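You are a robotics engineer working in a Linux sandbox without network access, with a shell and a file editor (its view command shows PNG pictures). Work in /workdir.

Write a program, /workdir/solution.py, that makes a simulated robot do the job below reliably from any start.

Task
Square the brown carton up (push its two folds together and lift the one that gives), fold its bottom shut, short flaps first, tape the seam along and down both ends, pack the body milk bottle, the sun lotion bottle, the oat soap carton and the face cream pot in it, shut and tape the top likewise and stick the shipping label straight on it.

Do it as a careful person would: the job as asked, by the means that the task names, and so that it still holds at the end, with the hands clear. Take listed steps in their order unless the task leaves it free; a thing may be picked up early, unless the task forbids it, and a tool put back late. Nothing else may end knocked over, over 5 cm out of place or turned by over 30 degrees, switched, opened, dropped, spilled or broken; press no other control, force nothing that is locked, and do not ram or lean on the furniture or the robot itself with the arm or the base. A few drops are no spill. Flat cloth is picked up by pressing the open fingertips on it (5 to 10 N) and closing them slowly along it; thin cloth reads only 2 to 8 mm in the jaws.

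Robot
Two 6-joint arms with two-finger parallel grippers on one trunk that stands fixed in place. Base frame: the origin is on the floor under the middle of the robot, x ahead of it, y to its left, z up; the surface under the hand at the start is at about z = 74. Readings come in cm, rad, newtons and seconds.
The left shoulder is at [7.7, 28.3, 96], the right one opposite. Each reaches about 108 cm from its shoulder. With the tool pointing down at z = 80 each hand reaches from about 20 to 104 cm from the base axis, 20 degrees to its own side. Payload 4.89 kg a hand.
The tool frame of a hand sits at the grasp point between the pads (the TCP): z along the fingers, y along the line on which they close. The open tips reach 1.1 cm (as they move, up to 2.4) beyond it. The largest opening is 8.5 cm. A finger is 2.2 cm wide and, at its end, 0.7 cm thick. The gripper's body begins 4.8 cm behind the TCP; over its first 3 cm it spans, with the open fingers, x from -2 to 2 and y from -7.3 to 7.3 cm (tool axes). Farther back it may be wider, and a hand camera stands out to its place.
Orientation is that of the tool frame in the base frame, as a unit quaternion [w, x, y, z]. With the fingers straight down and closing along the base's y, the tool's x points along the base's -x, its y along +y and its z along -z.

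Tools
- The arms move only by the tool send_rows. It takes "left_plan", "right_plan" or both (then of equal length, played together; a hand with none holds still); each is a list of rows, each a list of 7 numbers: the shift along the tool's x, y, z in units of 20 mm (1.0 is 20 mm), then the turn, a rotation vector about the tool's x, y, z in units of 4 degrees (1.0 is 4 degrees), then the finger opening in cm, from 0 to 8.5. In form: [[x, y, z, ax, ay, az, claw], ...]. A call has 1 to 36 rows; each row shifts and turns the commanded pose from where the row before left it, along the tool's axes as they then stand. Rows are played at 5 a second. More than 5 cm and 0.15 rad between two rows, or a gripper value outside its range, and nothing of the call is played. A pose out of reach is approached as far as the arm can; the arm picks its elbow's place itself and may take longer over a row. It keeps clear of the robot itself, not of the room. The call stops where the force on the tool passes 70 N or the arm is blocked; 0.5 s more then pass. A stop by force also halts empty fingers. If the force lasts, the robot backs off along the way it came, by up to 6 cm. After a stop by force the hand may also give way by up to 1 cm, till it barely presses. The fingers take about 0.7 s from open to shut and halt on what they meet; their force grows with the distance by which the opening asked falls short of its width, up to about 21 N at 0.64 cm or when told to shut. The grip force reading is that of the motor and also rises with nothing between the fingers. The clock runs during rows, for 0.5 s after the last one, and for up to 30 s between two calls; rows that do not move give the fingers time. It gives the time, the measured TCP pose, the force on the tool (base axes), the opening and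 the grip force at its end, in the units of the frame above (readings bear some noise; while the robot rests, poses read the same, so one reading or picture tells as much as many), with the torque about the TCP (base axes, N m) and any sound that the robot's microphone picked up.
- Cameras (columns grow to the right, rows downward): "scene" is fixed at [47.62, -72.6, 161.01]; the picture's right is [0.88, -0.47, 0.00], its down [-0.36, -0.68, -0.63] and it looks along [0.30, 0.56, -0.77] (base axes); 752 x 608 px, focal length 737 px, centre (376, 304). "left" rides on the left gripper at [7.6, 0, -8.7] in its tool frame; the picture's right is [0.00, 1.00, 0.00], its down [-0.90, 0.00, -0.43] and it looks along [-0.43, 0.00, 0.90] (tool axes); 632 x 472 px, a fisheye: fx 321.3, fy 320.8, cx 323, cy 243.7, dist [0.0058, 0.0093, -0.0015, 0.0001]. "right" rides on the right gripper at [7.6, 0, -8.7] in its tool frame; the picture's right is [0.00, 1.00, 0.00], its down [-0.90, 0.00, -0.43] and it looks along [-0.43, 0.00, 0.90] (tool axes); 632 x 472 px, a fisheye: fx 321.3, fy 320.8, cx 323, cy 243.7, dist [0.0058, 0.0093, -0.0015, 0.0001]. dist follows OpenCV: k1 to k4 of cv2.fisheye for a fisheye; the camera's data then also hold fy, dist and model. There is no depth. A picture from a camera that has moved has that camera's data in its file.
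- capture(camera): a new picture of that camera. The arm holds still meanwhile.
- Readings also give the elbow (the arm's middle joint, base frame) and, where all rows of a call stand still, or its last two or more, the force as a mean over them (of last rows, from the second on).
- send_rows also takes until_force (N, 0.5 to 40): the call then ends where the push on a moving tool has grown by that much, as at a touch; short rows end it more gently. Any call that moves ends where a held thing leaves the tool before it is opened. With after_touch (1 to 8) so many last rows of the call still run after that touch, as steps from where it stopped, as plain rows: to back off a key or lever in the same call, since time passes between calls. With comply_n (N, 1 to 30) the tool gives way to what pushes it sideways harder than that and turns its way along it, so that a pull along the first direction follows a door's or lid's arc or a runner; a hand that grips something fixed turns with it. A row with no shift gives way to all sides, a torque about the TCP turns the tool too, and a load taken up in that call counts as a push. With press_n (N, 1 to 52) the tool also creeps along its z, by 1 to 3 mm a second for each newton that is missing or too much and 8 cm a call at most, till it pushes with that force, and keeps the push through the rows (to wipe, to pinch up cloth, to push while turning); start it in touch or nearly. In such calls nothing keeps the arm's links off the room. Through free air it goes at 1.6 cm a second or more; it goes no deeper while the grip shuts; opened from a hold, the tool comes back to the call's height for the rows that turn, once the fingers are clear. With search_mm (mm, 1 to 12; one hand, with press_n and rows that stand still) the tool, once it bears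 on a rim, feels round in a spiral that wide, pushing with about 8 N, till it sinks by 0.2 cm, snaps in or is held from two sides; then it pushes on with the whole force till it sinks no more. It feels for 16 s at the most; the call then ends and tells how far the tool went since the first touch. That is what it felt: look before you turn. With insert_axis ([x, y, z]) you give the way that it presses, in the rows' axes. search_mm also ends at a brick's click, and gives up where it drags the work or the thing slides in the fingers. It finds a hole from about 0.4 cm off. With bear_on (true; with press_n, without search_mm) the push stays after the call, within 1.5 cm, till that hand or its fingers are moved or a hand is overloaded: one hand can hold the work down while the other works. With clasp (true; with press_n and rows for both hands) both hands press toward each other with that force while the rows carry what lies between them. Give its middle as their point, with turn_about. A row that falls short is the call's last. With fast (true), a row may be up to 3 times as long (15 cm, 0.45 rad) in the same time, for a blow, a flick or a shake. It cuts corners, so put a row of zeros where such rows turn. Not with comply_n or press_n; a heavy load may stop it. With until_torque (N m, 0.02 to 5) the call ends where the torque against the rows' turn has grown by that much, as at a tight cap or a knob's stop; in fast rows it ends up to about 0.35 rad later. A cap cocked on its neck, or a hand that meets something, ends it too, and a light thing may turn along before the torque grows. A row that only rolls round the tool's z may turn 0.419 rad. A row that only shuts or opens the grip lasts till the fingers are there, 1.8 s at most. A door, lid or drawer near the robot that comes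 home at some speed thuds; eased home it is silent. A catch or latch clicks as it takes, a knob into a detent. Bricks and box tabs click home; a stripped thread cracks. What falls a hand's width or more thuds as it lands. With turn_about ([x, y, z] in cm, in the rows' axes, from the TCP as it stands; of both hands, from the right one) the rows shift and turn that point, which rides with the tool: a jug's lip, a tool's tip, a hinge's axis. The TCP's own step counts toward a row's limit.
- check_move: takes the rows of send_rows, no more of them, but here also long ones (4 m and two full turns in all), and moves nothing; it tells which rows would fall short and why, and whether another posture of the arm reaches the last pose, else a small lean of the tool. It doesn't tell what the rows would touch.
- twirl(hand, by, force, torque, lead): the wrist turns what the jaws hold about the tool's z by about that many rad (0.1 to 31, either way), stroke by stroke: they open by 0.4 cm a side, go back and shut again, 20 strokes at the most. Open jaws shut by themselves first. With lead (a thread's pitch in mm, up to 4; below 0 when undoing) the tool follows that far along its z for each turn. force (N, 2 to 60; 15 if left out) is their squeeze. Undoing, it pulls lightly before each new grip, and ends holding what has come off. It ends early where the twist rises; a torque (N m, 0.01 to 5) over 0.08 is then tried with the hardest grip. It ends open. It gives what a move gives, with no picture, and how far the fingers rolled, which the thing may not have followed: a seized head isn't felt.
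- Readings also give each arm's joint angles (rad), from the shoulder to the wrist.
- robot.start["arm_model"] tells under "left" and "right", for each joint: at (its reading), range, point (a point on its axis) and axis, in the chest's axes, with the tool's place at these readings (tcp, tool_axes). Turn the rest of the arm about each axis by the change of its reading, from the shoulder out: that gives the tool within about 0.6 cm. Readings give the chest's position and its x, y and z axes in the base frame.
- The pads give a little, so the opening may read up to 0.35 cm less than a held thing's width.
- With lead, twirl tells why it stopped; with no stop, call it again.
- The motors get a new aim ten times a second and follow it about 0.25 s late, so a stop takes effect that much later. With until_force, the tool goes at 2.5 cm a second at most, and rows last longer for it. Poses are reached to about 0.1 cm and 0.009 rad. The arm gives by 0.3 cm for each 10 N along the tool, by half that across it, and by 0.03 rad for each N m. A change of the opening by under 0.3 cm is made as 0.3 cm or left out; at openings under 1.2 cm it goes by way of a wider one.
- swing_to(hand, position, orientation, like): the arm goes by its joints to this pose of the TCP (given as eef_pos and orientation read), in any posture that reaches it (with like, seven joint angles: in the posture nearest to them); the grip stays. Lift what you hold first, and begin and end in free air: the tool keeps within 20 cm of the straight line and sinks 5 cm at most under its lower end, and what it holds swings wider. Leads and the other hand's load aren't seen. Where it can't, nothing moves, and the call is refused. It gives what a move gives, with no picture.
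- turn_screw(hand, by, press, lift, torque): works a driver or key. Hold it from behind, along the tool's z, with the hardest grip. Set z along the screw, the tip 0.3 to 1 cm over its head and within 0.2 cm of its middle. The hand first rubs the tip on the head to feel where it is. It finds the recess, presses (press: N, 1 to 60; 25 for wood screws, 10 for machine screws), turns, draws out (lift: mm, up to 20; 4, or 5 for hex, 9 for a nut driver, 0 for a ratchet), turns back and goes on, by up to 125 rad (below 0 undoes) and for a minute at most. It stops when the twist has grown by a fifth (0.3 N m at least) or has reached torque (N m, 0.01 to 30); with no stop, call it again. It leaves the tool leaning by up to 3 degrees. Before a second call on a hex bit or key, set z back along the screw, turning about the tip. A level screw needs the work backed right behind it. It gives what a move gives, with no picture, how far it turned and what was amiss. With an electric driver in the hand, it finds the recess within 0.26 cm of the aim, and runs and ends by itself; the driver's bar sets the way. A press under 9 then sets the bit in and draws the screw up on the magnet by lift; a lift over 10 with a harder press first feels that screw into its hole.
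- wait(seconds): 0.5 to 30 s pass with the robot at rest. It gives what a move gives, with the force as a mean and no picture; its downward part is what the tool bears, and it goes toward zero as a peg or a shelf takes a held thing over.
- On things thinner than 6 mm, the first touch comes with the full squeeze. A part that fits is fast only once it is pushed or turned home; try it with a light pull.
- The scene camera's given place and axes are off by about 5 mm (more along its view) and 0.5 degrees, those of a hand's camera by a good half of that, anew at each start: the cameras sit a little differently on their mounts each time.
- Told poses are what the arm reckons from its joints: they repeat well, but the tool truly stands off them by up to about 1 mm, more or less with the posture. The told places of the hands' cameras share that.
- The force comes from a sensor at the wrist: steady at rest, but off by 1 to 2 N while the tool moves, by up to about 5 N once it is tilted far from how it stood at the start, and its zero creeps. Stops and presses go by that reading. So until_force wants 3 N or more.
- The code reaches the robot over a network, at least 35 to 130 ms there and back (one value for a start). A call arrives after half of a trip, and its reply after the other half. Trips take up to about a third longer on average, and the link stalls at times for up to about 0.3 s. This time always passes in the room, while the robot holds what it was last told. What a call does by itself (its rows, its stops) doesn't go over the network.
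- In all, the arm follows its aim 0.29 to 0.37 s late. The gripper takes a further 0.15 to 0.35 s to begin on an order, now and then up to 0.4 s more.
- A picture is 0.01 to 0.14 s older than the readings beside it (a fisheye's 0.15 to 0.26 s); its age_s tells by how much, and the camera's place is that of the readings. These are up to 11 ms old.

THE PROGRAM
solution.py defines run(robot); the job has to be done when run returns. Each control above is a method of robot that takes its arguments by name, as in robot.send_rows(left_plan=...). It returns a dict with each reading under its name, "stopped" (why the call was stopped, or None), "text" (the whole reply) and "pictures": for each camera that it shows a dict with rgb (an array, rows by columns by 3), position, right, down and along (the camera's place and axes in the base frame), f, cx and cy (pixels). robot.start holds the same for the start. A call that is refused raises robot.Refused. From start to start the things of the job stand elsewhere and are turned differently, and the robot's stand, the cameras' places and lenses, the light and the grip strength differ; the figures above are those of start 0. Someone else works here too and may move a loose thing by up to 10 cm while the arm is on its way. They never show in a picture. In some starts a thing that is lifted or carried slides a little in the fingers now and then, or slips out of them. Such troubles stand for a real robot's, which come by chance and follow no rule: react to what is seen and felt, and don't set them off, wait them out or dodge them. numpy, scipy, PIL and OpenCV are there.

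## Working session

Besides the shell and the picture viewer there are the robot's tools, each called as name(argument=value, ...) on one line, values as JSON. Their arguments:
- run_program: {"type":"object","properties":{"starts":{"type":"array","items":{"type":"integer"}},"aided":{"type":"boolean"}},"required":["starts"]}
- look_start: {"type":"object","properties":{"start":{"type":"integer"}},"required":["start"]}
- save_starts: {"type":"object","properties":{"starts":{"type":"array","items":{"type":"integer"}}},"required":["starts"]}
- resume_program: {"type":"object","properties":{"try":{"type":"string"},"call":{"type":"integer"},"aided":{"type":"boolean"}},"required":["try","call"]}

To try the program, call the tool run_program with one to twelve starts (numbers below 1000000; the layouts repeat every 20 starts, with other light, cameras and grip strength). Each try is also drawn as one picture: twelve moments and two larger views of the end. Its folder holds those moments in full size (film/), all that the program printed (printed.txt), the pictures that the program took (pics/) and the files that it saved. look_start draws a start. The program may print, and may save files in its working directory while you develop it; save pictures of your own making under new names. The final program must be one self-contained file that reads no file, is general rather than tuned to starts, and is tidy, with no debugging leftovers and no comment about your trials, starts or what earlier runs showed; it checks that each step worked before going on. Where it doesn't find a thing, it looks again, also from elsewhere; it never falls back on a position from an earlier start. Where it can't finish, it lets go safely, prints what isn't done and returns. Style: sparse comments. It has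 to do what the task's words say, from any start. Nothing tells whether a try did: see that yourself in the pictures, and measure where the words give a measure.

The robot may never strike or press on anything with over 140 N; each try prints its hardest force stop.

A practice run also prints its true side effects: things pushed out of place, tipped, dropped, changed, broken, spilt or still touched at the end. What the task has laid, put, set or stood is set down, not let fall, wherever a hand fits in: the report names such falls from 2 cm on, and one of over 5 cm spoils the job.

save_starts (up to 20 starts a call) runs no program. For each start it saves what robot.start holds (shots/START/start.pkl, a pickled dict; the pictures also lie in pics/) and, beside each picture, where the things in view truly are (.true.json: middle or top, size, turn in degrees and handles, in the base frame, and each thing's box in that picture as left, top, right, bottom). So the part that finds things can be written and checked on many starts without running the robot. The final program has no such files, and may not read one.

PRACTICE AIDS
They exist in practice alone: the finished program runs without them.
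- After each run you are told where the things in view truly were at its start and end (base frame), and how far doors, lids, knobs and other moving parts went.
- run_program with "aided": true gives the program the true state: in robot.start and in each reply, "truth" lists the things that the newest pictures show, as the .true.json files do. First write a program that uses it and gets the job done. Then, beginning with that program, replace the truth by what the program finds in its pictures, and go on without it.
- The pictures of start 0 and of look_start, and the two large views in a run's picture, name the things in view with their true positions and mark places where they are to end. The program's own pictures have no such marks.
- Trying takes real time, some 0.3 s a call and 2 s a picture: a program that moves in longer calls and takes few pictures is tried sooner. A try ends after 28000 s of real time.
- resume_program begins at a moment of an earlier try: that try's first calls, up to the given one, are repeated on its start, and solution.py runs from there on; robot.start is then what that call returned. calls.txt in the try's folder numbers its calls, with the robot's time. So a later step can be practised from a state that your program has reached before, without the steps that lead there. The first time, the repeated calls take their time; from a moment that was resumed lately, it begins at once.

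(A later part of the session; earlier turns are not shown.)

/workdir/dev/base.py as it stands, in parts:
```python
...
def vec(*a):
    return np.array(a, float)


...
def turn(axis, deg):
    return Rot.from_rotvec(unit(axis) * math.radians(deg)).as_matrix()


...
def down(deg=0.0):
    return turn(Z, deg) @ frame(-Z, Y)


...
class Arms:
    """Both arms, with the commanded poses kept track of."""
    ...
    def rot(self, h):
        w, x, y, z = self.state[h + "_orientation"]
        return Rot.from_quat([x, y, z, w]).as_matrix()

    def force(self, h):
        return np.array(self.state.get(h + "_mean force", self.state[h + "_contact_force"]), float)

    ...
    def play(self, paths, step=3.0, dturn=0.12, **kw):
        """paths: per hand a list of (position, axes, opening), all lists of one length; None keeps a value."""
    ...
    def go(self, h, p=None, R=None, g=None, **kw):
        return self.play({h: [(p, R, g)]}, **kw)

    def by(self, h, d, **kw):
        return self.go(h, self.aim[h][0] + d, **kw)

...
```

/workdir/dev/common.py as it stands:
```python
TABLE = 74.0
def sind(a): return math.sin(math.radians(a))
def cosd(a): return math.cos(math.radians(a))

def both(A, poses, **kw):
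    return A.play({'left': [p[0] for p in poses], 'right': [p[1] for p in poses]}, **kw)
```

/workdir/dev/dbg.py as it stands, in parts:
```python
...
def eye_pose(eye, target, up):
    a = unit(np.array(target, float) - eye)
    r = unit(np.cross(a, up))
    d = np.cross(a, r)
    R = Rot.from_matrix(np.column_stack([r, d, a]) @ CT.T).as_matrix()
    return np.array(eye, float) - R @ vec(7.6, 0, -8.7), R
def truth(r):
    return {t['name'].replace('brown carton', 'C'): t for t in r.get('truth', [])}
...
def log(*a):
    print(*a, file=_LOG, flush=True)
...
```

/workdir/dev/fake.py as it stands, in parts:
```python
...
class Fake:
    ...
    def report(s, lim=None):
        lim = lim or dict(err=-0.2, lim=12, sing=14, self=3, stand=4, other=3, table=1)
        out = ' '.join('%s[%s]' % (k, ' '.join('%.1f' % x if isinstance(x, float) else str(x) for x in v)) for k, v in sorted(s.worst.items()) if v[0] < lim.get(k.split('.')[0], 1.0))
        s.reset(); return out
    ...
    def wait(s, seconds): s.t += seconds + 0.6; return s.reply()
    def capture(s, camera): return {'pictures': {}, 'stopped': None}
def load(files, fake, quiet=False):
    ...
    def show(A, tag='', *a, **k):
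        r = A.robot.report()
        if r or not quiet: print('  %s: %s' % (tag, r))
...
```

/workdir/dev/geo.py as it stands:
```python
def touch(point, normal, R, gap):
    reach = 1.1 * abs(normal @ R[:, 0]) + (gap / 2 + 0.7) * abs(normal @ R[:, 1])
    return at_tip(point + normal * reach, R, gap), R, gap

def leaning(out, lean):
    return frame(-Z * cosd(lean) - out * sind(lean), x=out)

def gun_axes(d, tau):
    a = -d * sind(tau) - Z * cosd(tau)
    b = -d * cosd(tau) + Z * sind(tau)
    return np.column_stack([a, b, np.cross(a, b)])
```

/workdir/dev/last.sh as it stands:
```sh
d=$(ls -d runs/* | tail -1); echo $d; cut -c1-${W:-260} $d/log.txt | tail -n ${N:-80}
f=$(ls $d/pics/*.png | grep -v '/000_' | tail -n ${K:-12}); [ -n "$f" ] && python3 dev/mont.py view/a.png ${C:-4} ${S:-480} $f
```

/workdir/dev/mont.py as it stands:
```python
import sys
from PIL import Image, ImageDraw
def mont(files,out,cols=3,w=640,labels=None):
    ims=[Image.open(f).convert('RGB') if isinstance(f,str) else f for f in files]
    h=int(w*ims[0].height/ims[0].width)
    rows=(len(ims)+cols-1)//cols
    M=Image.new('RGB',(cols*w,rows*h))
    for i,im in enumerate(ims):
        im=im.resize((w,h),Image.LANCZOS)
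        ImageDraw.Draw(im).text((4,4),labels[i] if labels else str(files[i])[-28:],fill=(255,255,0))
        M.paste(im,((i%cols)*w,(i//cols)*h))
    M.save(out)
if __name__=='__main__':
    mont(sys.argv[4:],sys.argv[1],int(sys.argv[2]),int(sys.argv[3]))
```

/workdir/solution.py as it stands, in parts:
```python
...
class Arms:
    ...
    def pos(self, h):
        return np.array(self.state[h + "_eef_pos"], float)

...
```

View /workdir/view/a.png

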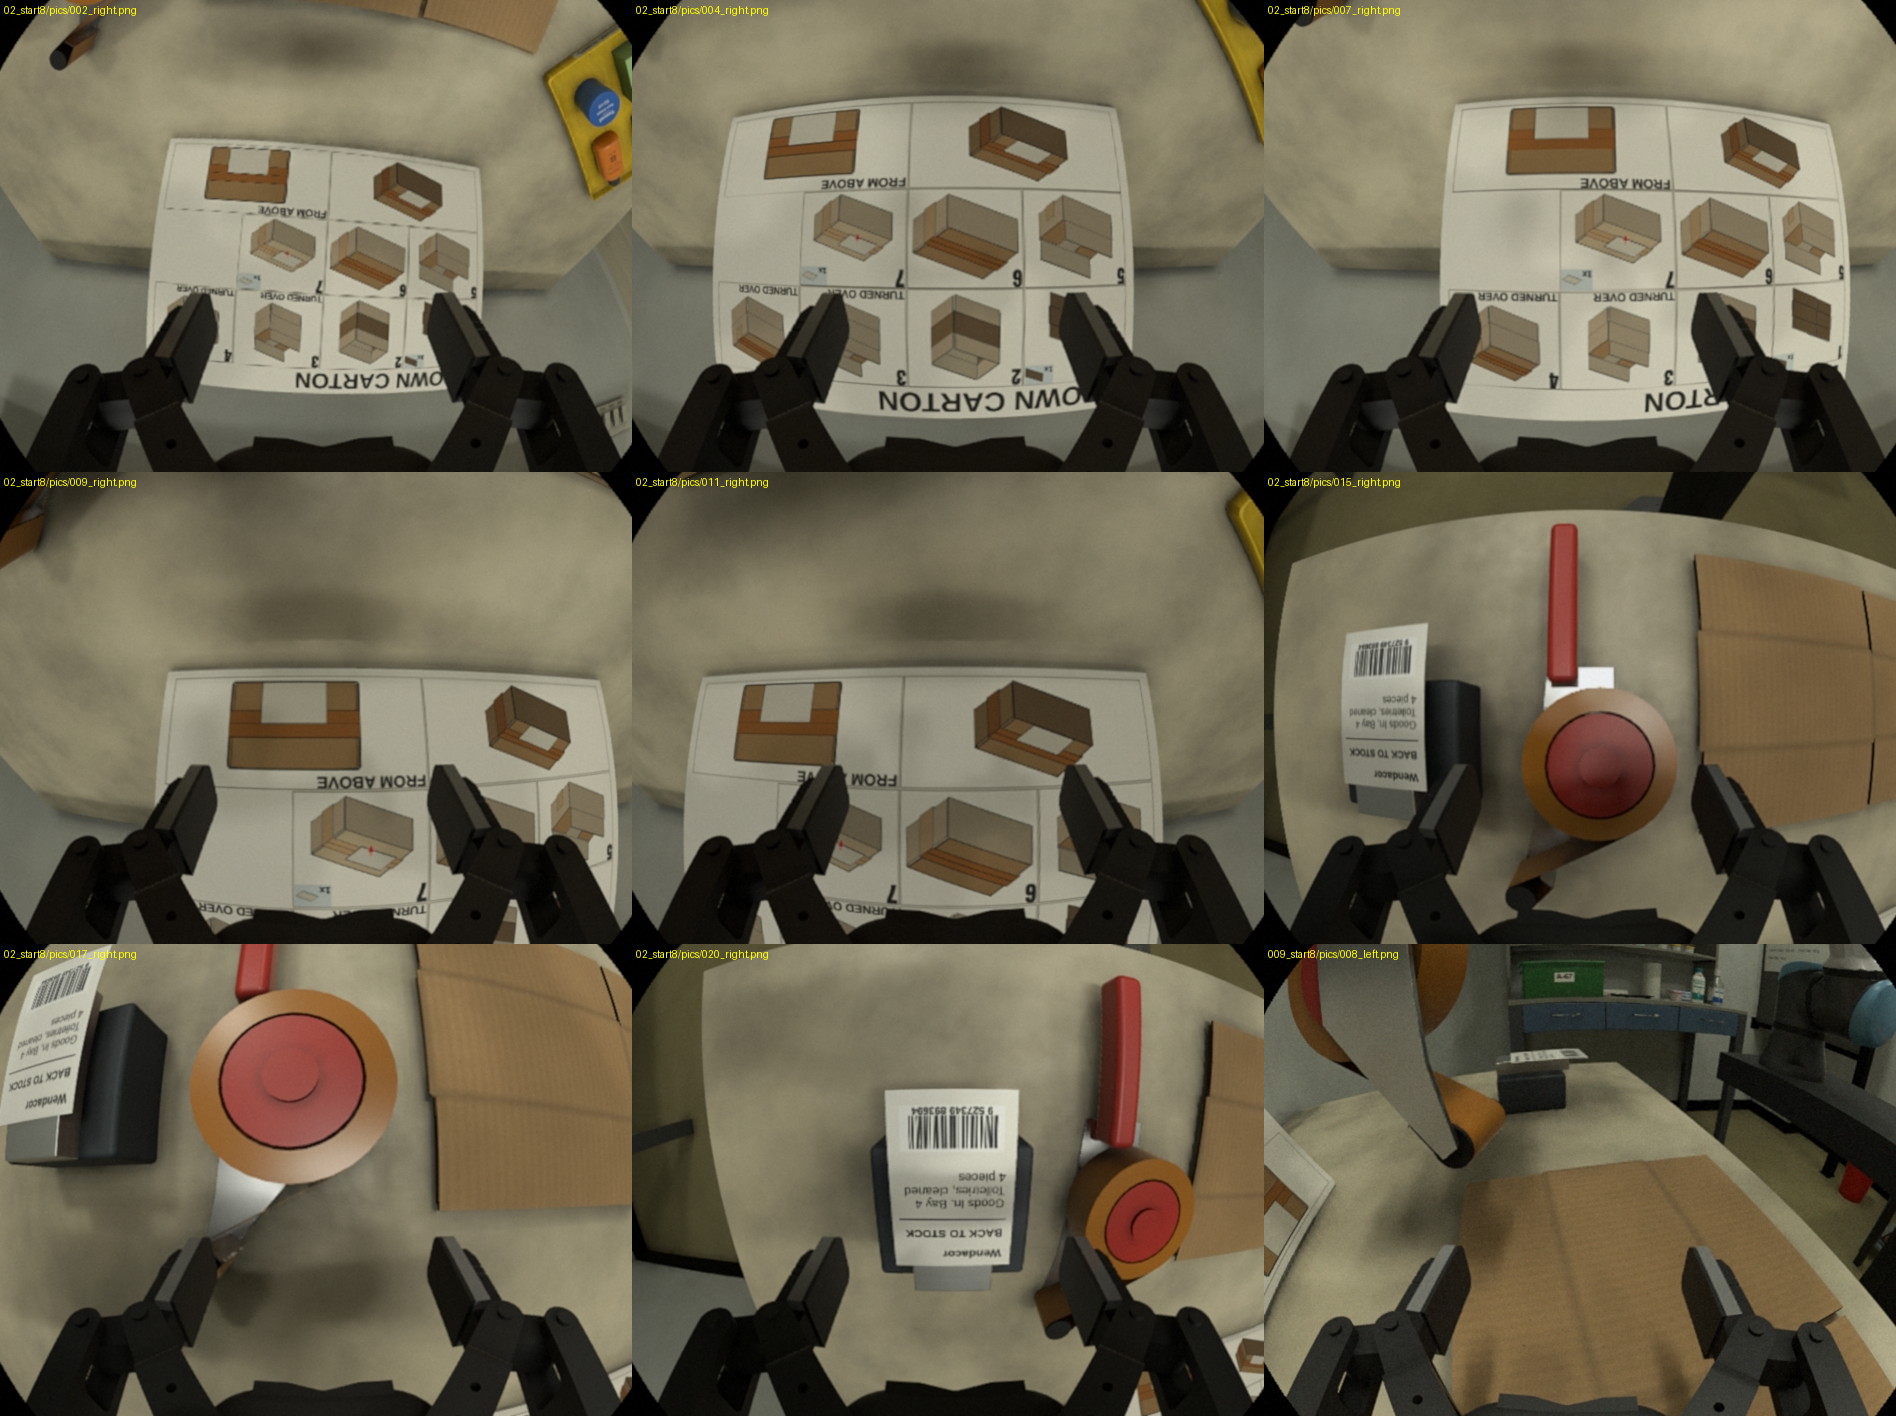

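```bash
cd /workdir; python3 dev/mont.py view/a.png 3 632 runs/003_start8/pics/0{20,22,28,33}_right.png runs/009_start8/pics/0{11,15}_left.png
```

```text
(no output)
```

View /workdir/view/a.png

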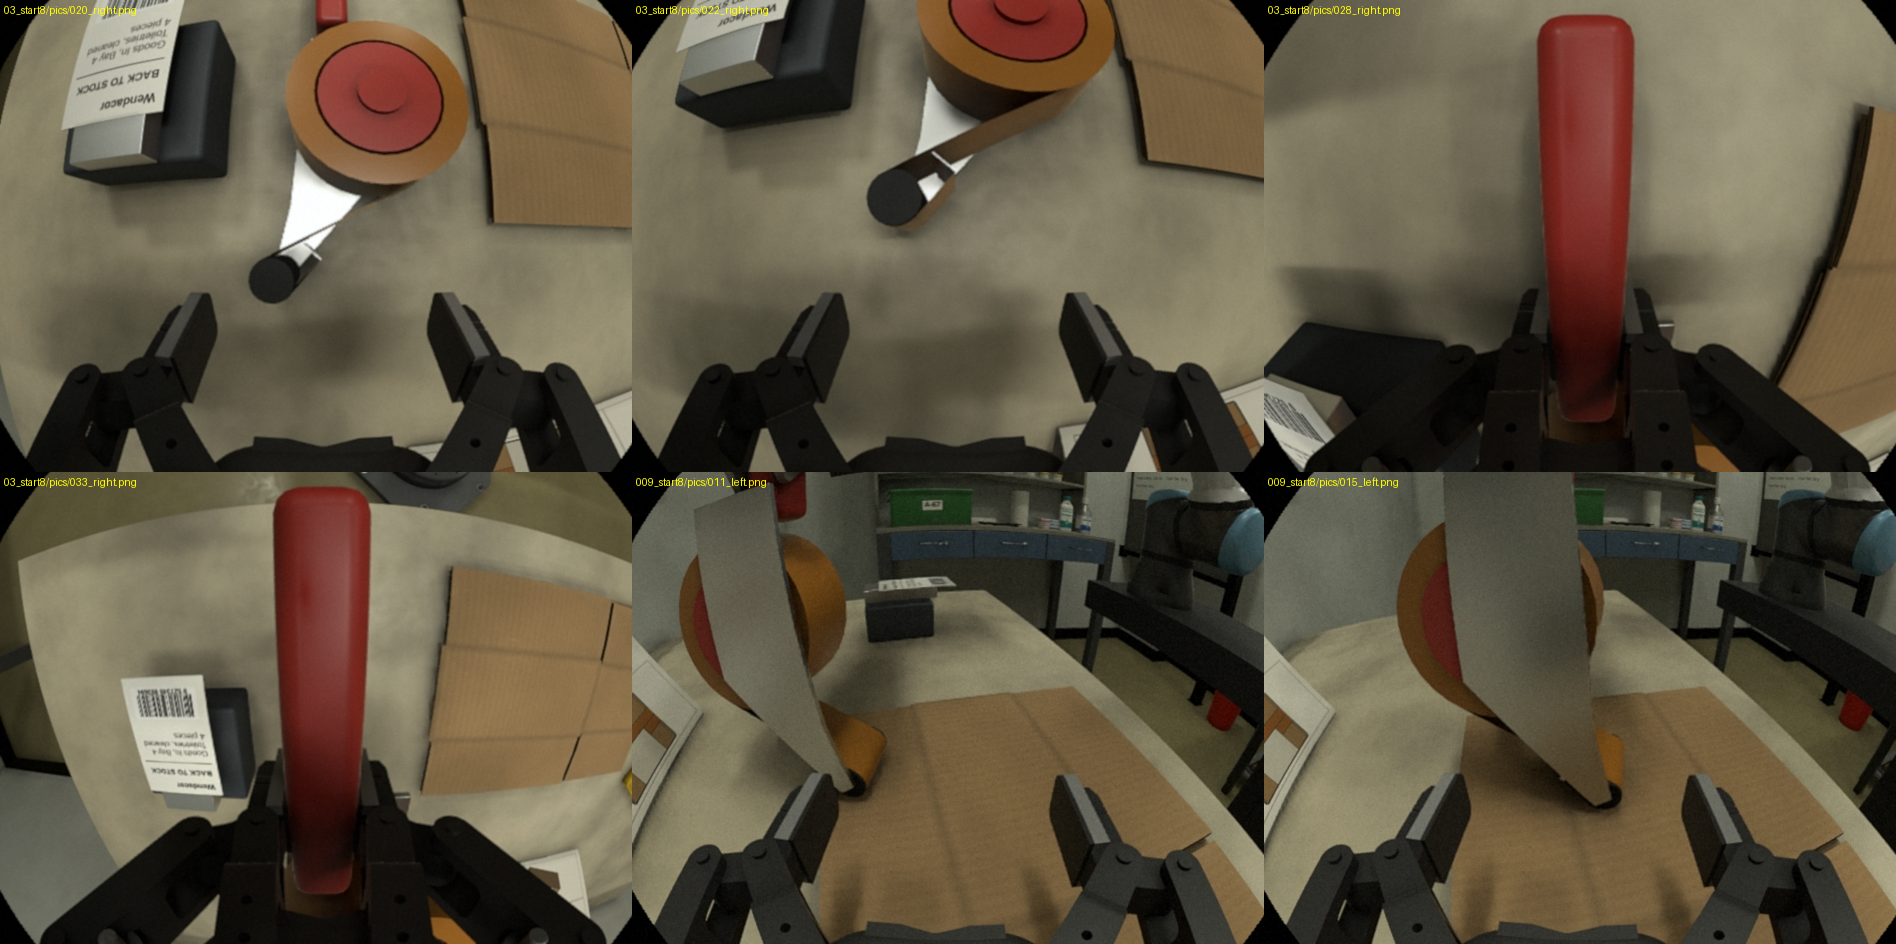

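View /workdir/runs/018_start8/film.png

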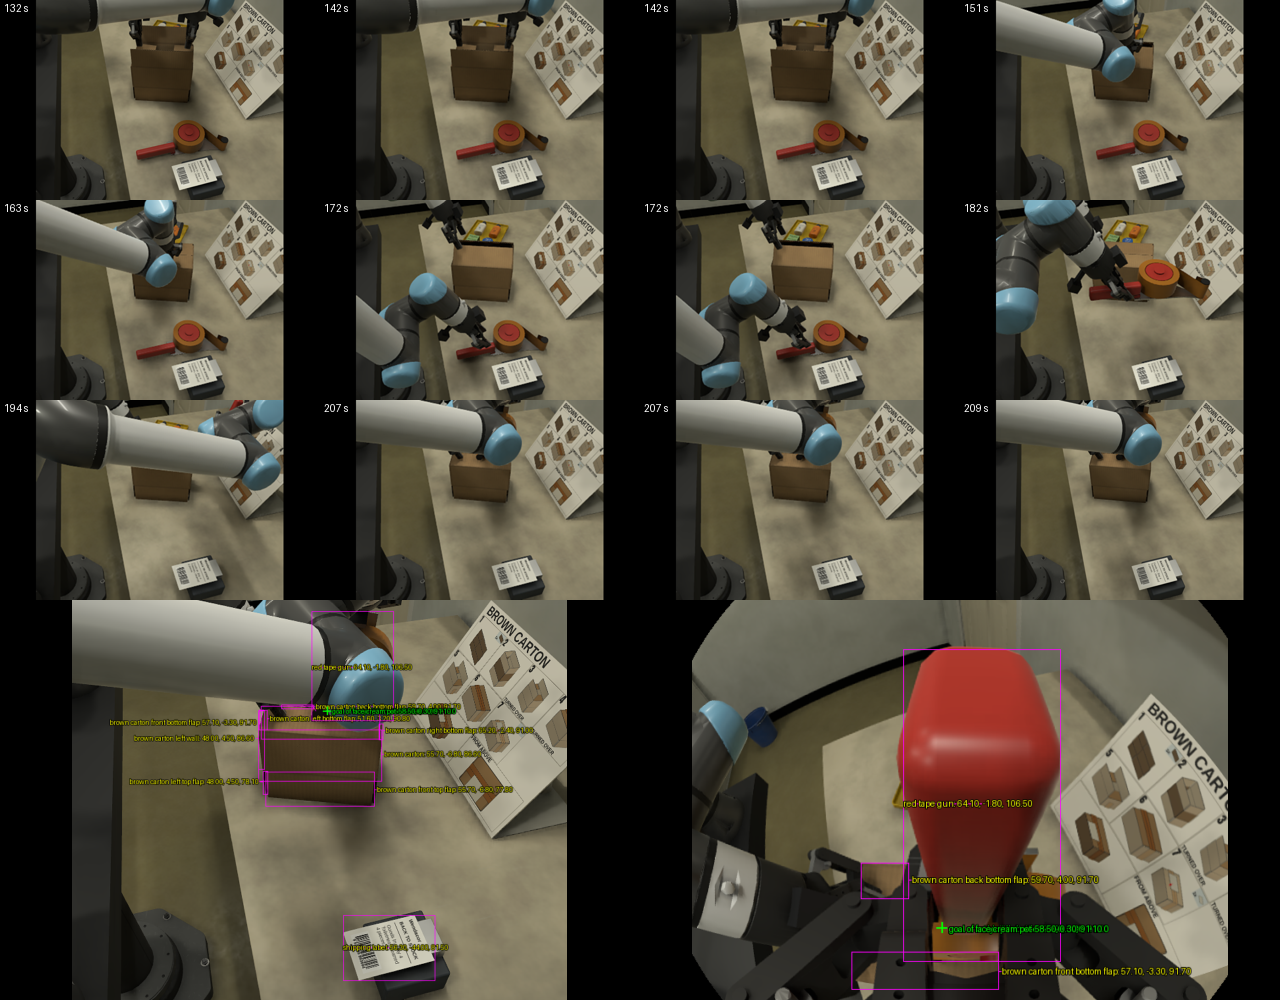

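```bash
cd /workdir; cat > dev/t14.py <<'EOF'
def inspect(A, c, d, H):
    n = np.cross(d, Z)
    A.by('left', 14 * Z); show(A, 'left up', ['left'])
    for eye, tgt, up in ((c + d * 24 + (H + 12) * Z, c + d * 6 + (H - 4) * Z, -Z), (c + d * 4 + (H + 26) * Z, c + H * Z, d), (c - d * 24 + n * 8 + (H + 16) * Z, c - d * 10 + (H - 3) * Z, -Z)):
        p, R = eye_pose(eye, tgt, up)
        A.go('left', np.array([*A.aim['left'][0][:2], 112.]))
        A.go('left', np.array([*p[:2], 112.]), R); A.go('left', p, R); A.wait(); show(A, 'view', ['left'])
        A.robot.capture(camera='left')

def run(robot):
    A = Arms(robot)
    c = vec(59.3, 0.45, TABLE); H = 17.88
    d = vec(-cosd(20), sind(20), 0); n = np.cross(d, Z)
    for k in range(4):
        A.by('right', 2.5 * Z, step=0.7); show(A, 'lift')
    robot.capture(camera='left')
    A.by('right', vec(0, -30, 5)); show(A, 'away')
    robot.capture(camera='left')
    inspect(A, c, d, H)
EOF
cat dev/base.py dev/dbg.py dev/common.py dev/geo.py dev/t14.py > solution.py; cat dev/dry.py | head -40; cat dev/fake.py
```

```text
import sys; sys.path.insert(0,'/workdir/dev')
from fake import *
ns = load(['solution.py'], None)
ns['truth'] = lambda r: {'C': {'centre': [54.8, 0, 74.2], 'name': 'x'}}
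ns['run'](Fake(36))
import sys; sys.path.insert(0, '/workdir/dev')
from kin import *
class Fake:
    class Refused(Exception): pass
    def __init__(s, edge=36, q=None):
        s.q = q or {h: ARM[h].q0.copy() for h in ARM}
        s.g = {h: 8.5 for h in ARM}; s.cmd = {h: ARM[h].fk(s.q[h])[:2] for h in ARM}
        s.t = 0; s.edge = edge; s.extra = {}; s.boxes = {}
        s.reset(); s.start = s.reply()
    def reset(s): s.worst = {}
    def note(s, k, v):
        if k not in s.worst or v[0] < s.worst[k][0]: s.worst[k] = v
    def report(s, lim=None):
        lim = lim or dict(err=-0.2, lim=12, sing=14, self=3, stand=4, other=3, table=1)
        out = ' '.join('%s[%s]' % (k, ' '.join('%.1f' % x if isinstance(x, float) else str(x) for x in v)) for k, v in sorted(s.worst.items()) if v[0] < lim.get(k.split('.')[0], 1.0))
        s.reset(); return out
    def reply(s):
        r = {'stopped': None, 'clock': s.t, 'pictures': {}, 'text': ''}
        for h in ARM:
            p, R = ARM[h].fk(s.q[h])[:2]; x, y, z, w = Rot.from_matrix(R).as_quat()
            r.update({h + '_eef_pos': list(p), h + '_orientation': [w, x, y, z], h + '_contact_force': [0, 0, 0], h + '_ft_torque': [0, 0, 0], h + '_finger_gap': s.g[h], h + '_grip_force': 0,
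                      h + '_joint angles': list(np.insert(s.q[h], 2, 0))})
        return r
    def check(s):
        S = {}
        for h in ARM:
            S[h] = ARM[h].spheres(s.q[h], s.g[h])
            if h in s.extra:
                p, R = ARM[h].fk(s.q[h])[:2]; E = s.extra[h].copy(); E[:, :3] = p + E[:, :3] @ R.T; S[h] = np.vstack([S[h], E])
            k = '.' + h[0]; M = S[h][S[h][:, 4] >= 3]
            s.note('lim' + k, margin(h, s.q[h])); s.note('sing' + k, (math.degrees(min(abs(s.q[h][4]), math.pi - abs(s.q[h][4]))),))
            s.note('self' + k, self_dist(S[h]))
            s.note('stand' + k, box_dist(M, np.array([2, 0, 75.75]), np.eye(3), np.array([14, 55, 4])))
            s.note('table' + k, box_dist(M[M[:, 4] != 10], np.array([s.edge + 40, 0, 72]), np.eye(3), np.array([40, 80, 2])))
            for n, b in s.boxes.items(): s.note(n + k, box_dist(M[M[:, 4] != 10], *b))
        s.note('other', dist(S['left'], S['right']))
    def send_rows(s, left_plan=None, right_plan=None, **kw):
        P = {h: p for h, p in (('left', left_plan), ('right', right_plan)) if p}
        n = len(next(iter(P.values()))); assert n <= 36
        for i in range(n):
            for h in P:
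                r = np.array(P[h][i], float); p, R = s.cmd[h]
                assert np.linalg.norm(r[:3]) * 2 <= 5 and np.linalg.norm(r[3:6]) * 4 <= math.degrees(0.15 if np.abs(r[3:5]).max() > 1e-6 else .419), r
                s.cmd[h] = (p + R @ r[:3] * 2, R @ Rot.from_rotvec(np.radians(r[3:6] * 4)).as_matrix()); s.g[h] = r[6]
                s.q[h], e = ARM[h].ik(s.q[h], *s.cmd[h]); s.note('err.' + h[0], (-e,))
            if i % 2 == 0 or i == n - 1: s.check()
        s.t += 0.2 * n + 0.8
        return s.reply()
    def wait(s, seconds): s.t += seconds + 0.6; return s.reply()
    def capture(s, camera): return {'pictures': {}, 'stopped': None}
def load(files, fake, quiet=False):
    ns = {}
    import os; os.chdir('/tmp')
    for f in files: exec(compile(open('/workdir/' + f).read(), f, 'exec'), ns)
    def show(A, tag='', *a, **k):
        r = A.robot.report()
        if r or not quiet: print('  %s: %s' % (tag, r))
    ns['show'] = show; ns['log'] = lambda *a: None
    return ns
```

```bash
cd /workdir; cat > /tmp/d.py <<'EOF'
import sys; sys.path.insert(0,'/workdir/dev')
from fake import *
ns = load(['solution.py'], None)
F = Fake(36); A = ns['Arms'](F)
g = ns
d = g['vec'](-g['cosd'](20), g['sind'](20), 0); c = g['vec'](59.3, .45, 74)
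A.go('right', g['vec'](70,-40,120))
A.go('left', g['vec'](51,2.9,94), g['leaning'](d,25)); F.report()
ns['inspect'](A, c, d, 17.88)
print(A.pos('left'), np.degrees(F.q['left']))
EOF
python3 /tmp/d.py; sed -n 1,200p dev/kin.py
```

```text
  left up: 
  view: 
  view: 
  view: err.l[-10.6] lim.l[-14.5 3]
[ 75.    -1.8  101.35] [  20.71   66.15    3.27   56.71   82.5  -150.36]
import pickle, math, numpy as np
from scipy.spatial.transform import Rotation as Rot
_S = pickle.load(open('/workdir/shots/0/start.pkl', 'rb'))
IDX = [0, 1, 3, 4, 5, 6]
def rod(a, t):
    K = np.array([[0, -a[2], a[1]], [a[2], 0, -a[0]], [-a[1], a[0], 0]])
    return np.eye(3) + math.sin(t) * K + (1 - math.cos(t)) * K @ K
class Arm:
    def __init__(s, h):
        m = _S['arm_model'][h]
        s.h = h
        s.q0 = np.array(m['at'])[IDX]; s.lim = np.array(m['range'])[IDX]
        s.P = np.array(m['point'])[IDX] + [0, 0, 96]; s.A = np.array(m['axis'])[IDX]
        s.A /= np.linalg.norm(s.A, axis=1)[:, None]
        s.p = np.array(m['tcp']) + [0, 0, 96]; s.R = Rot.from_matrix(np.array(m['tool_axes']).T).as_matrix()
    def fk(s, q):
        R = np.eye(3); t = np.zeros(3); P = []; A = []
        for i in range(6):
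            P.append(R @ s.P[i] + t); A.append(R @ s.A[i])
            M = rod(s.A[i], q[i] - s.q0[i])
            t = t + R @ (s.P[i] - M @ s.P[i]); R = R @ M
        return R @ s.p + t, R @ s.R, np.array(P), np.array(A)
    def ik(s, q, p, R, it=12):
        q = q.copy()
        for _ in range(it):
            a, B, P, A = s.fk(q)
            e = np.r_[p - a, 20 * Rot.from_matrix(R @ B.T).as_rotvec()]
            if np.abs(e).max() < 0.01: break
            J = np.vstack([np.cross(A, a - P).T, 20 * A.T])
            q += np.clip(J.T @ np.linalg.solve(J @ J.T + 0.3 * np.eye(6), e), -0.4, 0.4)
        return q, np.abs(e).max()
    def follow(s, q, p1, R1, n=None):
        p0, R0, _, _ = s.fk(q)
        w = Rot.from_matrix(R0.T @ R1).as_rotvec()
        n = n or max(1, int(max(np.linalg.norm(p1 - p0) / 5, np.linalg.norm(w) / 0.2)) + 1)
        out = []
        for k in range(1, n + 1):
            q, e = s.ik(q, p0 + (p1 - p0) * k / n, R0 @ Rot.from_rotvec(w * k / n).as_matrix())
            out.append((q, e))
        return out
    def spheres(s, q, gap=0.0):
        p, R, P, A = s.fk(q)
        S = []
        def cap(a, b, r, name):
            n = max(2, int(np.linalg.norm(b - a) / (0.7 * r)) + 1)
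            for t in np.linspace(0, 1, n): S.append((*(a + (b - a) * t), r, name))
        inw = P[1] - P[0]; inw[2] = 0; inw /= np.linalg.norm(inw)
        cap(P[0] - [0, 0, 16], P[0] + [0, 0, 2], 6.2, 0); cap(P[0], P[1] + inw * 2, 6.2, 0)
        cap(P[1], P[2] + inw * 13.1, 5.5, 1); cap(P[2] + inw * 15, P[2], 6.0, 2)
        cap(P[2], P[3], 4.3, 3); cap(P[3] - inw * 2, P[4], 4.1, 4)
        w3 = p - R[:, 2] * 24.2
        u = (w3 - P[4]) / np.linalg.norm(w3 - P[4])
        cap(P[4] - u * 2, w3, 4.1, 5)
        cap(w3 - R[:, 2] * 4, p - R[:, 2] * 12, 3.9, 6)
        T = lambda x, y, h: p + R @ np.array([x, y, -h])
        cap(T(-4.2, 0, 9.3), T(-4.2, 0, 11), 2.0, 7); cap(T(8.1, -0.7, 9.8), T(8.1, 0.7, 9.8), 2.0, 8); cap(T(4, 0, 12), T(7, 0, 10.5), 0.9, 8)
        cap(T(0, -1, 7), T(0, 1, 7), 2.3, 9)
        tl = np.interp(gap, [0, 2, 4, 6, 7.5, 8.5], [2.45, 2.42, 2.22, 1.87, 1.47, 1.12])
        for sg in (-1, 1):
            for x in (-0.6, 0.6): cap(T(x, sg * (gap / 2 + 0.4), 0.5 - tl), T(x, sg * (gap / 2 + 0.6), 3.8 - tl), 0.55, 10)
            cap(T(0, sg * (gap / 2 + 1.0), 4.6 - tl), T(0, sg * (gap / 2 + 2.1), 5.3 - tl), 1.3, 9)
            cap(T(0, sg * (gap / 2 + 2.1), 5.3 - tl), T(0, sg * (5.2 + gap * 0.08), 6.8 + gap * 0.24), 1.3, 9)
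        return np.array(S)
NAMES = 'base upper elbow fore w1 w2 body box cam link finger gun'.split()
ARM = {h: Arm(h) for h in ('left', 'right')}
def dist(S, T):
    D = np.linalg.norm(S[:, None, :3] - T[None, :, :3], axis=2) - S[:, None, 3] - T[None, :, 3]
    i, j = np.unravel_index(D.argmin(), D.shape)
    return D[i, j], NAMES[int(S[i, 4])], NAMES[int(T[j, 4])]
def self_dist(S):
    a = dist(S[S[:, 4] >= 6], S[S[:, 4] <= 3]); b = dist(S[(S[:, 4] >= 4) & (S[:, 4] <= 5)], S[S[:, 4] <= 1])
    return min(a, b)
def box_dist(S, c, R, half):
    L = np.abs((S[:, :3] - c) @ R) - half
    d = np.linalg.norm(np.maximum(L, 0), axis=1) + np.minimum(L.max(1), 0) - S[:, 3]
    i = d.argmin()
    return d[i], NAMES[int(S[i, 4])]
def margin(h, q):
    m = np.minimum(q - ARM[h].lim[:, 0], ARM[h].lim[:, 1] - q)
    return math.degrees(m.min()), int(m.argmin()) + 1
if __name__ == '__main__':
    s = pickle.load(open('/workdir/shots/5/start.pkl', 'rb'))
    for h in ARM:
        p, R, P, A = ARM[h].fk(np.array(s[h + '_joint angles'])[IDX]); print(p, s[h + '_eef_pos'], P[2], s[h + '_elbow'])
```

```bash
cd /workdir; cat > dev/insp.py <<'EOF'
def gun_back(A):
    Tg = turn(Y, -30) @ down(0); p = vec(70.75, -34.7, 76.9) + vec(-20.3, 3.45, 0)
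    A.go('right', p + vec(0, 0, 32), Tg); A.go('right', p + 6 * Z); A.go('right', p + 0.1 * Z, step=1); show(A, 'gun down', ['right'])
    A.play({'right': [(None, None, 5)] * 3 + [(p + 20 * Z, None, 5)]})

def inspect(A, c, d, H):
    n = np.cross(d, Z)
    for h, eye, tgt, up in (('left', c + d * 24 + (H + 12) * Z, c + d * 6 + (H - 4) * Z, -Z), ('left', c + d * 4 + (H + 26) * Z, c + H * Z, d)):
        p, R = eye_pose(eye, tgt, up)
        A.go(h, np.array([*A.aim[h][0][:2], 112.]))
        A.go(h, np.array([*p[:2], 112.]), R); A.go(h, p, R); A.wait(); show(A, 'view', [h])
        A.robot.capture(camera=h)
    A.go('left', vec(55, 30, 112), down(0))
    gun_back(A)
    A.play({'right': [(vec(60, -25, 110), down(50), 8.5), (c - d * 19 - n * 4 + (H + 8) * Z, down(105), 8.5)]}); A.wait(); show(A, 'view', ['right'])
    A.robot.capture(camera='right'); A.robot.capture(camera='scene')
EOF
cat > dev/t14.py <<'EOF'
def run(robot):
    A = Arms(robot)
    c = vec(59.3, 0.45, TABLE); H = 17.88
    d = vec(-cosd(20), sind(20), 0); n = np.cross(d, Z)
    for k in range(4):
        A.by('right', 2.5 * Z, step=0.7); show(A, 'lift')
    robot.capture(camera='left')
    A.by('right', vec(0, -30, 5)); show(A, 'away')
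    robot.capture(camera='left')
    inspect(A, c, d, H)
EOF
cat dev/base.py dev/dbg.py dev/common.py dev/geo.py dev/insp.py dev/t14.py > solution.py; tail -3 runs/018_start8/calls.txt
```

```text
78 207.2 s capture
79 207.3 s capture
80 208.4 s wait
```

resume_program(try="018_start8", call=80, aided=true)

```text
start 8: the program ran to its end; ended at 253 s after 26 calls; force stops 0; side effects: none; picture: runs/019_start8/film.png
truly, at the start (base frame, cm): brown carton middle [54.8, 6.2, 74.2], turned -90.0 degrees; body milk bottle middle [70.2, 44.4, 75.7], turned -35.0 degrees; brown carton inside top [50.3, 6.2, 81.8], turned -90.0 degrees; sun lotion bottle middle [77.1, 39.6, 75.7], turned -35.0 degrees; oat soap carton middle [62.2, 32.8, 75.9], turned -35.0 degrees; face cream pot middle [69.1, 28.0, 76.4], turned -35.0 degrees; shipping label middle [56.3, -44.0, 81.5], turned -90.0 degrees; brown carton back wall middle [54.8, -8.8, 75.1], turned to 178.0 degrees (shut 90.0, open 0.0); brown carton right wall middle [54.8, -12.3, 74.4], turned to 2.0 degrees (shut 90.0, open 0.0); brown carton back top flap middle [63.7, -8.8, 75.1], turned to 0.0 degrees (shut 90.0, open 0.0); brown carton back bottom flap middle [45.9, -8.8, 75.1], turned to 0.0 degrees (shut 90.0, open 0.0); brown carton right top flap middle [63.3, -12.3, 74.4], turned to -0.0 degrees (shut 90.0, open 0.0); brown carton right bottom flap middle [46.3, -12.3, 74.4], turned to -0.0 degrees (shut 90.0, open 0.0); yellow kit tray middle [69.9, 36.6, 74.9], turned -35.0 degrees; red tape gun middle [56.8, -29.5, 76.9], turned 0.0 degrees; brown carton front top flap middle [63.7, 6.2, 74.2], turned to 0.0 degrees (shut 90.0, open 0.0)
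truly, at the end (base frame, cm): brown carton middle [55.7, -6.8, 86.6], turned -22.0 degrees; body milk bottle middle [70.2, 44.4, 75.7], turned -35.0 degrees; brown carton inside top [58.6, 0.3, 91.1], turned -22.0 degrees; sun lotion bottle middle [77.1, 39.6, 75.7], turned -35.0 degrees; oat soap carton middle [62.2, 32.8, 75.9], turned -35.0 degrees; face cream pot middle [69.1, 28.0, 76.4], turned -35.0 degrees; shipping label middle [56.3, -44.0, 81.5], turned -90.0 degrees; brown carton right bottom flap middle [65.3, -2.4, 91.1], turned to 93.4 degrees (shut 90.0, open 0.0); brown carton right wall middle [68.8, -3.7, 86.6], turned to 91.0 degrees (shut 90.0, open 0.0); brown carton front bottom flap middle [57.1, -3.2, 91.7], turned to 90.5 degrees (shut 90.0, open 0.0); brown carton back bottom flap middle [59.7, 4.0, 91.7], turned to 90.6 degrees (shut 90.0, open 0.0); brown carton right top flap middle [68.8, -3.7, 78.2], turned to -0.0 degrees (shut 90.0, open 0.0); leaflet middle [94.8, -4.0, 87.3], turned -90.0 degrees; brown carton back wall middle [61.1, 7.6, 86.6], turned to 89.0 degrees (shut 90.0, open 0.0); brown carton left bottom flap middle [51.6, 3.2, 90.9], turned to 95.8 degrees (shut 90.0, open 0.0); brown carton front top flap middle [55.8, -6.7, 77.8], turned to 0.8 degrees (shut 90.0, open 0.0)
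truly, parts that move: brown carton back wall turns from 90 (shut) to 0 (open) degrees: 178 at the start, 89 to 178 on the way, 89 at the end; brown carton right wall turns from 90 (shut) to 0 (open) degrees: 2 at the start, 2 to 91 on the way, 91 at the end; brown carton back top flap turns from 90 (shut) to 0 (open) degrees: 0 at the start, 0 to 0.7 on the way, 0.7 at the end; brown carton back bottom flap turns from 90 (shut) to 0 (open) degrees: 0 at the start, 0 to 90.7 on the way, 90.6 at the end; brown carton right top flap turns from 90 (shut) to 0 (open) degrees: -0 at the start, -0 to -0 on the way, -0 at the end; brown carton right bottom flap turns from 90 (shut) to 0 (open) degrees: -0 at the start, -0 to 95 on the way, 93.4 at the end; brown carton front top flap turns from 90 (shut) to 0 (open) degrees: 0 at the start, -0.1 to 1 on the way, 0.8 at the end; brown carton left bottom flap turns from 90 (shut) to 0 (open) degrees: 93.6 at the start, 93.6 to 97.5 on the way, 95.8 at the end
```

```bash
cd /workdir; C=3 S=632 sh dev/last.sh
```

```text
runs/019_start8
210 lift: l(50.9 2.9 93.6) F(-3.5 2.1 12.1) g7.2 r(63.3 -0.7 115.5) F(1.2 0.5 -4.7) g2.2 W91 Fb90 Bb91 Lb97 Rb95 C(55.7 -6.8 86.6)-22/90 
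212 lift: l(50.9 2.9 93.6) F(-3.2 2.2 11.9) g7.2 r(63.3 -0.6 118.0) F(1.2 0.3 -4.7) g2.2 W91 Fb90 Bb91 Lb97 Rb95 C(55.7 -6.8 86.6)-22/90 
213 lift: l(50.9 2.9 93.6) F(-3.1 2.5 12.4) g7.2 r(63.3 -0.7 120.5) F(0.7 0.6 -4.7) g2.2 W91 Fb90 Bb91 Lb97 Rb95 C(55.7 -6.8 86.6)-22/90 
215 lift: l(50.9 2.9 93.6) F(-2.9 2.4 12.5) g7.2 r(63.2 -0.6 123.1) F(1.0 0.5 -5.1) g2.2 W91 Fb90 Bb91 Lb97 Rb95 C(55.7 -6.8 86.6)-22/90 ['heard:snap']
218 away: l(50.9 2.9 93.6) F(-2.9 3.3 12.5) g7.2 r(63.2 -30.5 128.3) F(1.2 0.6 -4.5) g2.2 W91 Fb90 Bb91 Lb97 C(55.7 -6.8 86.6)-22/90 
224 view: l(46.6 5.1 98.4) F(0.9 1.8 0.2) g7.3 W91 Fb90 Bb91 Lb96 C(55.7 -6.8 86.6)-22/90 
231 view: l(60.2 0.2 106.9) F(-0.2 -0.5 1.2) g7.3 W91 Fb90 Bb91 Lb96 Rb93 C(55.7 -6.8 86.6)-22/90 
244 gun down: r(50.7 -31.2 77.1) F(-0.6 -0.5 -1.2) g2.2 Wr91 Fb90 Bb91 Lb96 C(55.7 -6.8 86.6)-22/90 
253 view: r(75.8 -9.6 99.9) F(-0.2 -0.7 -0.2) g8.5 Wr91 Fb90 Bb91 Lb96 Rb93 C(55.7 -6.8 86.6)-22/90 
```

View /workdir/view/a.png

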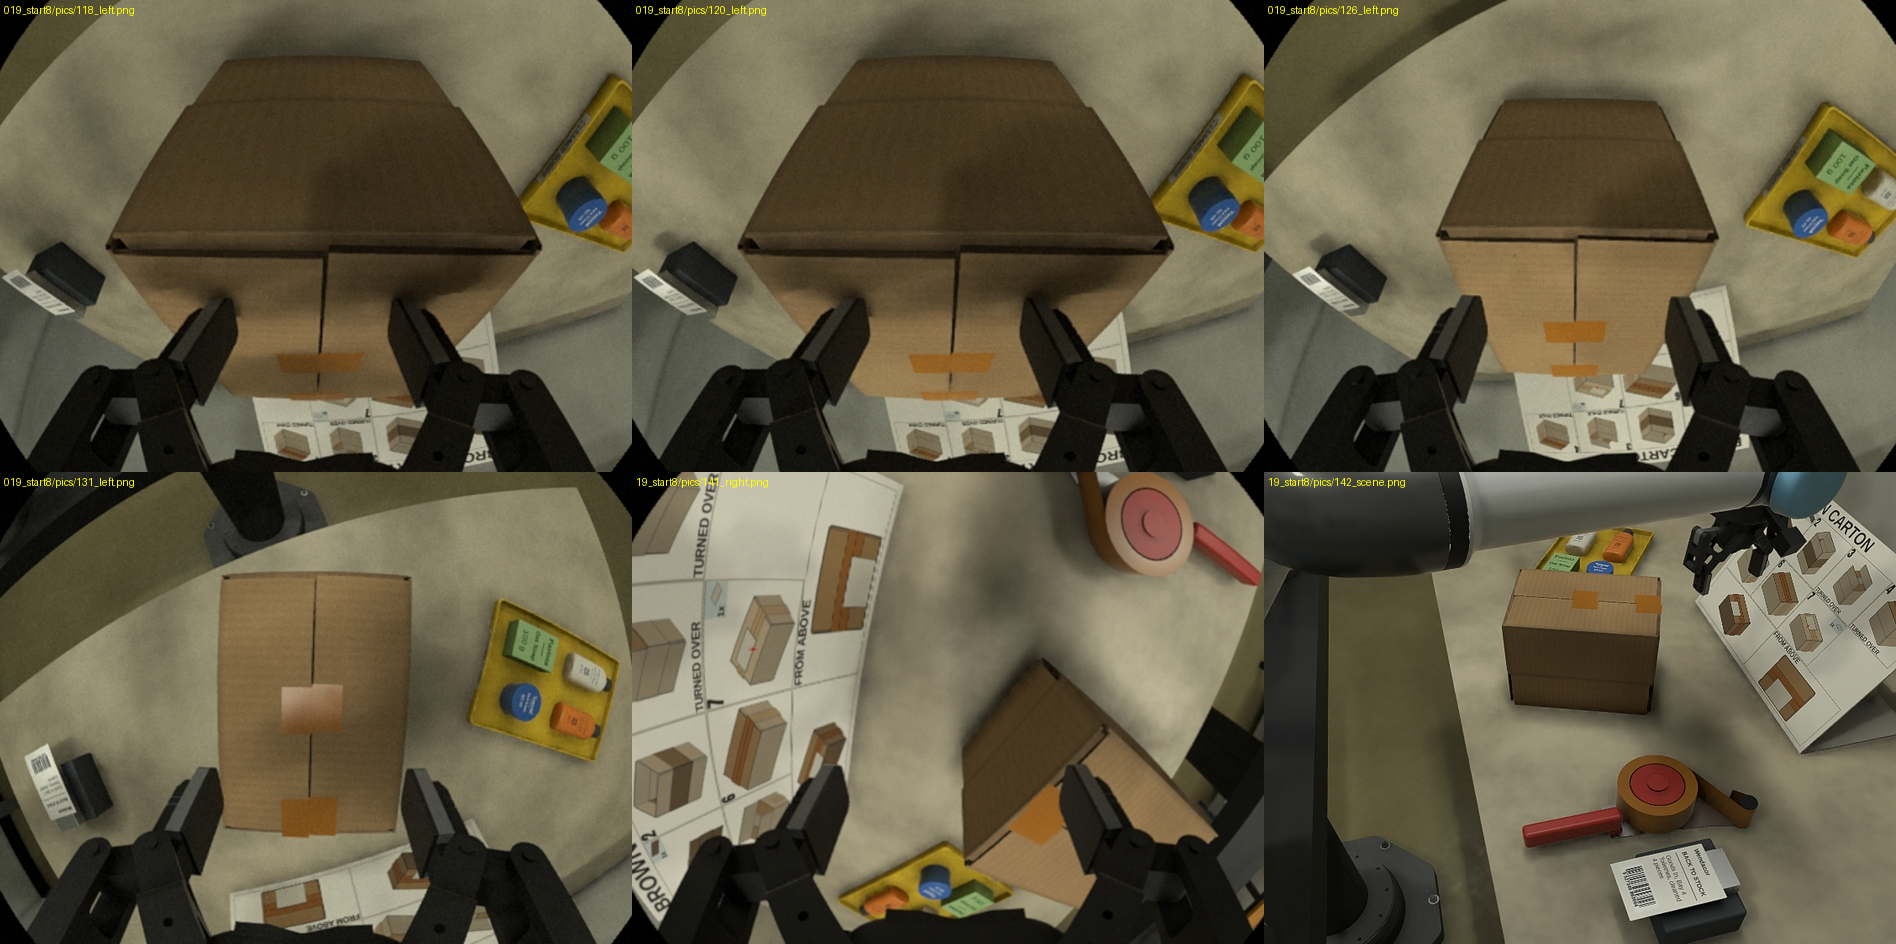

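```bash
cd /workdir; cat > dev/t15.py <<'EOF'
def run(robot):
    A = Arms(robot)
    c = vec(59.3, 0.45, TABLE); H = 17.88
    d = vec(-cosd(20), sind(20), 0); n = np.cross(d, Z)
    g = truth(A.last)['red tape gun']; G = gun_axes(d, -20)
    v = G.T @ (np.array(g['centre']) - g['handles'][0]); sag = math.degrees(math.atan2(-v[2], v[0]))
    G = G @ turn(Y, sag); Tg = G.T @ A.rot('right'); tp = G.T @ (A.pos('right') - g['handles'][0]) + vec(-23.35, 3.45, 0); log(sag, tp)
    def gp(s, z, tau):
        G = gun_axes(d, tau); return (c + d * s + (H + z) * Z + G @ tp, G @ Tg, 0)
    def mv(tag, *pts, **kw):
        A.play({'right': [gp(*p) for p in pts]}, **kw); F = A.force('right') - F0
        show(A, tag + ' %s Fd %.1f Fn %.1f Fz %.1f' % (pts[-1], F @ d, F @ n, F[2]), [])
    F0 = A.force('right')
    mv('near', (-14.5, 0, -15), (-14.5, -4.5, -15))
    for s in (-12.0, -11.5, -11.0, -10.5):
        mv('press', (s, -4.5, -15), step=0.4)
        mv('up', (s, -1.0, -15), step=0.5)
        mv('down', (s, -4.5, -15), step=0.5)
    mv('off', (-13.5, -4.5, -15), (-13.5, 2.5, 0), (-10.3, 2.5, 15), step=1)
    for z in (1.2, 1.0, 0.8):
        mv('press', (-10.3, z, 15), step=0.3)
    for s in (-8, -6, -4, -2, 0, 2):
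        mv('top', (s, 0.8, 15), step=0.5)
    robot.capture(camera='left')
    A.wait()
EOF
cat dev/base.py dev/dbg.py dev/common.py dev/geo.py dev/insp.py dev/t15.py > solution.py
```

```text
(no output)
```

resume_program(try="017_start8", call=67, aided=true)

```text
start 8: the program ran to its end; ended at 236 s after 25 calls; force stops 0; side effects: carton back bottom is still touched; carton front bottom is still touched; tape gun is still touched; picture: runs/020_start8/film.png
truly, at the start (base frame, cm): brown carton middle [54.8, 6.2, 74.2], turned -90.0 degrees; body milk bottle middle [70.2, 44.4, 75.7], turned -35.0 degrees; brown carton inside top [50.3, 6.2, 81.8], turned -90.0 degrees; sun lotion bottle middle [77.1, 39.6, 75.7], turned -35.0 degrees; oat soap carton middle [62.2, 32.8, 75.9], turned -35.0 degrees; face cream pot middle [69.1, 28.0, 76.4], turned -35.0 degrees; shipping label middle [56.3, -44.0, 81.5], turned -90.0 degrees; brown carton back wall middle [54.8, -8.8, 75.1], turned to 178.0 degrees (shut 90.0, open 0.0); brown carton right wall middle [54.8, -12.3, 74.4], turned to 2.0 degrees (shut 90.0, open 0.0); brown carton back top flap middle [63.7, -8.8, 75.1], turned to 0.0 degrees (shut 90.0, open 0.0); brown carton back bottom flap middle [45.9, -8.8, 75.1], turned to 0.0 degrees (shut 90.0, open 0.0); brown carton right top flap middle [63.3, -12.3, 74.4], turned to -0.0 degrees (shut 90.0, open 0.0); brown carton right bottom flap middle [46.3, -12.3, 74.4], turned to -0.0 degrees (shut 90.0, open 0.0); yellow kit tray middle [69.9, 36.6, 74.9], turned -35.0 degrees; red tape gun middle [56.8, -29.5, 76.9], turned 0.0 degrees; brown carton front top flap middle [63.7, 6.2, 74.2], turned to 0.0 degrees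 (shut 90.0, open 0.0)
truly, at the end (base frame, cm): brown carton middle [56.5, -6.5, 86.6], turned -19.0 degrees; body milk bottle middle [70.2, 44.4, 75.7], turned -35.0 degrees; brown carton inside top [59.0, 0.8, 91.1], turned -19.0 degrees; sun lotion bottle middle [77.1, 39.6, 75.7], turned -35.0 degrees; oat soap carton middle [62.2, 32.8, 75.9], turned -35.0 degrees; face cream pot middle [69.1, 28.0, 76.4], turned -35.0 degrees; shipping label middle [56.3, -44.0, 81.5], turned -90.0 degrees; brown carton left bottom flap middle [52.3, 2.9, 91.1], turned to 93.5 degrees (shut 90.0, open 0.0); brown carton left wall middle [48.7, 4.3, 86.6], turned to 87.6 degrees (shut 90.0, open 0.0); brown carton front bottom flap middle [57.8, -2.9, 91.7], turned to 90.4 degrees (shut 90.0, open 0.0); red tape gun middle [58.9, 0.7, 108.0], turned -19.0 degrees; brown carton back bottom flap middle [60.8, 4.2, 91.7], turned to 90.4 degrees (shut 90.0, open 0.0); brown carton back wall middle [62.0, 7.9, 86.6], turned to 92.4 degrees (shut 90.0, open 0.0); brown carton left top flap middle [48.7, 4.3, 78.1], turned to -0.0 degrees (shut 90.0, open 0.0); brown carton right bottom flap middle [66.3, -1.5, 91.2], turned to 91.2 degrees (shut 90.0, open 0.0); brown carton front top flap middle [56.5, -6.5, 77.8], turned to -0.1 degrees (shut 90.0, open 0.0)
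truly, parts that move: brown carton back wall turns from 90 (shut) to 0 (open) degrees: 178 at the start, 91.9 to 178 on the way, 92.4 at the end; brown carton right wall turns from 90 (shut) to 0 (open) degrees: 2 at the start, 2 to 87.6 on the way, 87.6 at the end; brown carton back top flap turns from 90 (shut) to 0 (open) degrees: 0 at the start, 0 to 0 on the way, 0 at the end; brown carton back bottom flap turns from 90 (shut) to 0 (open) degrees: 0 at the start, 0 to 90.4 on the way, 90.4 at the end; brown carton right top flap turns from 90 (shut) to 0 (open) degrees: -0 at the start, -0 to -0 on the way, -0 at the end; brown carton right bottom flap turns from 90 (shut) to 0 (open) degrees: -0 at the start, -0 to 91.3 on the way, 91.2 at the end; brown carton front top flap turns from 90 (shut) to 0 (open) degrees: 0 at the start, -0.1 to 0 on the way, -0.1 at the end; brown carton left bottom flap turns from 90 (shut) to 0 (open) degrees: 93.6 at the start, 93.5 to 93.6 on the way, 93.5 at the end
```

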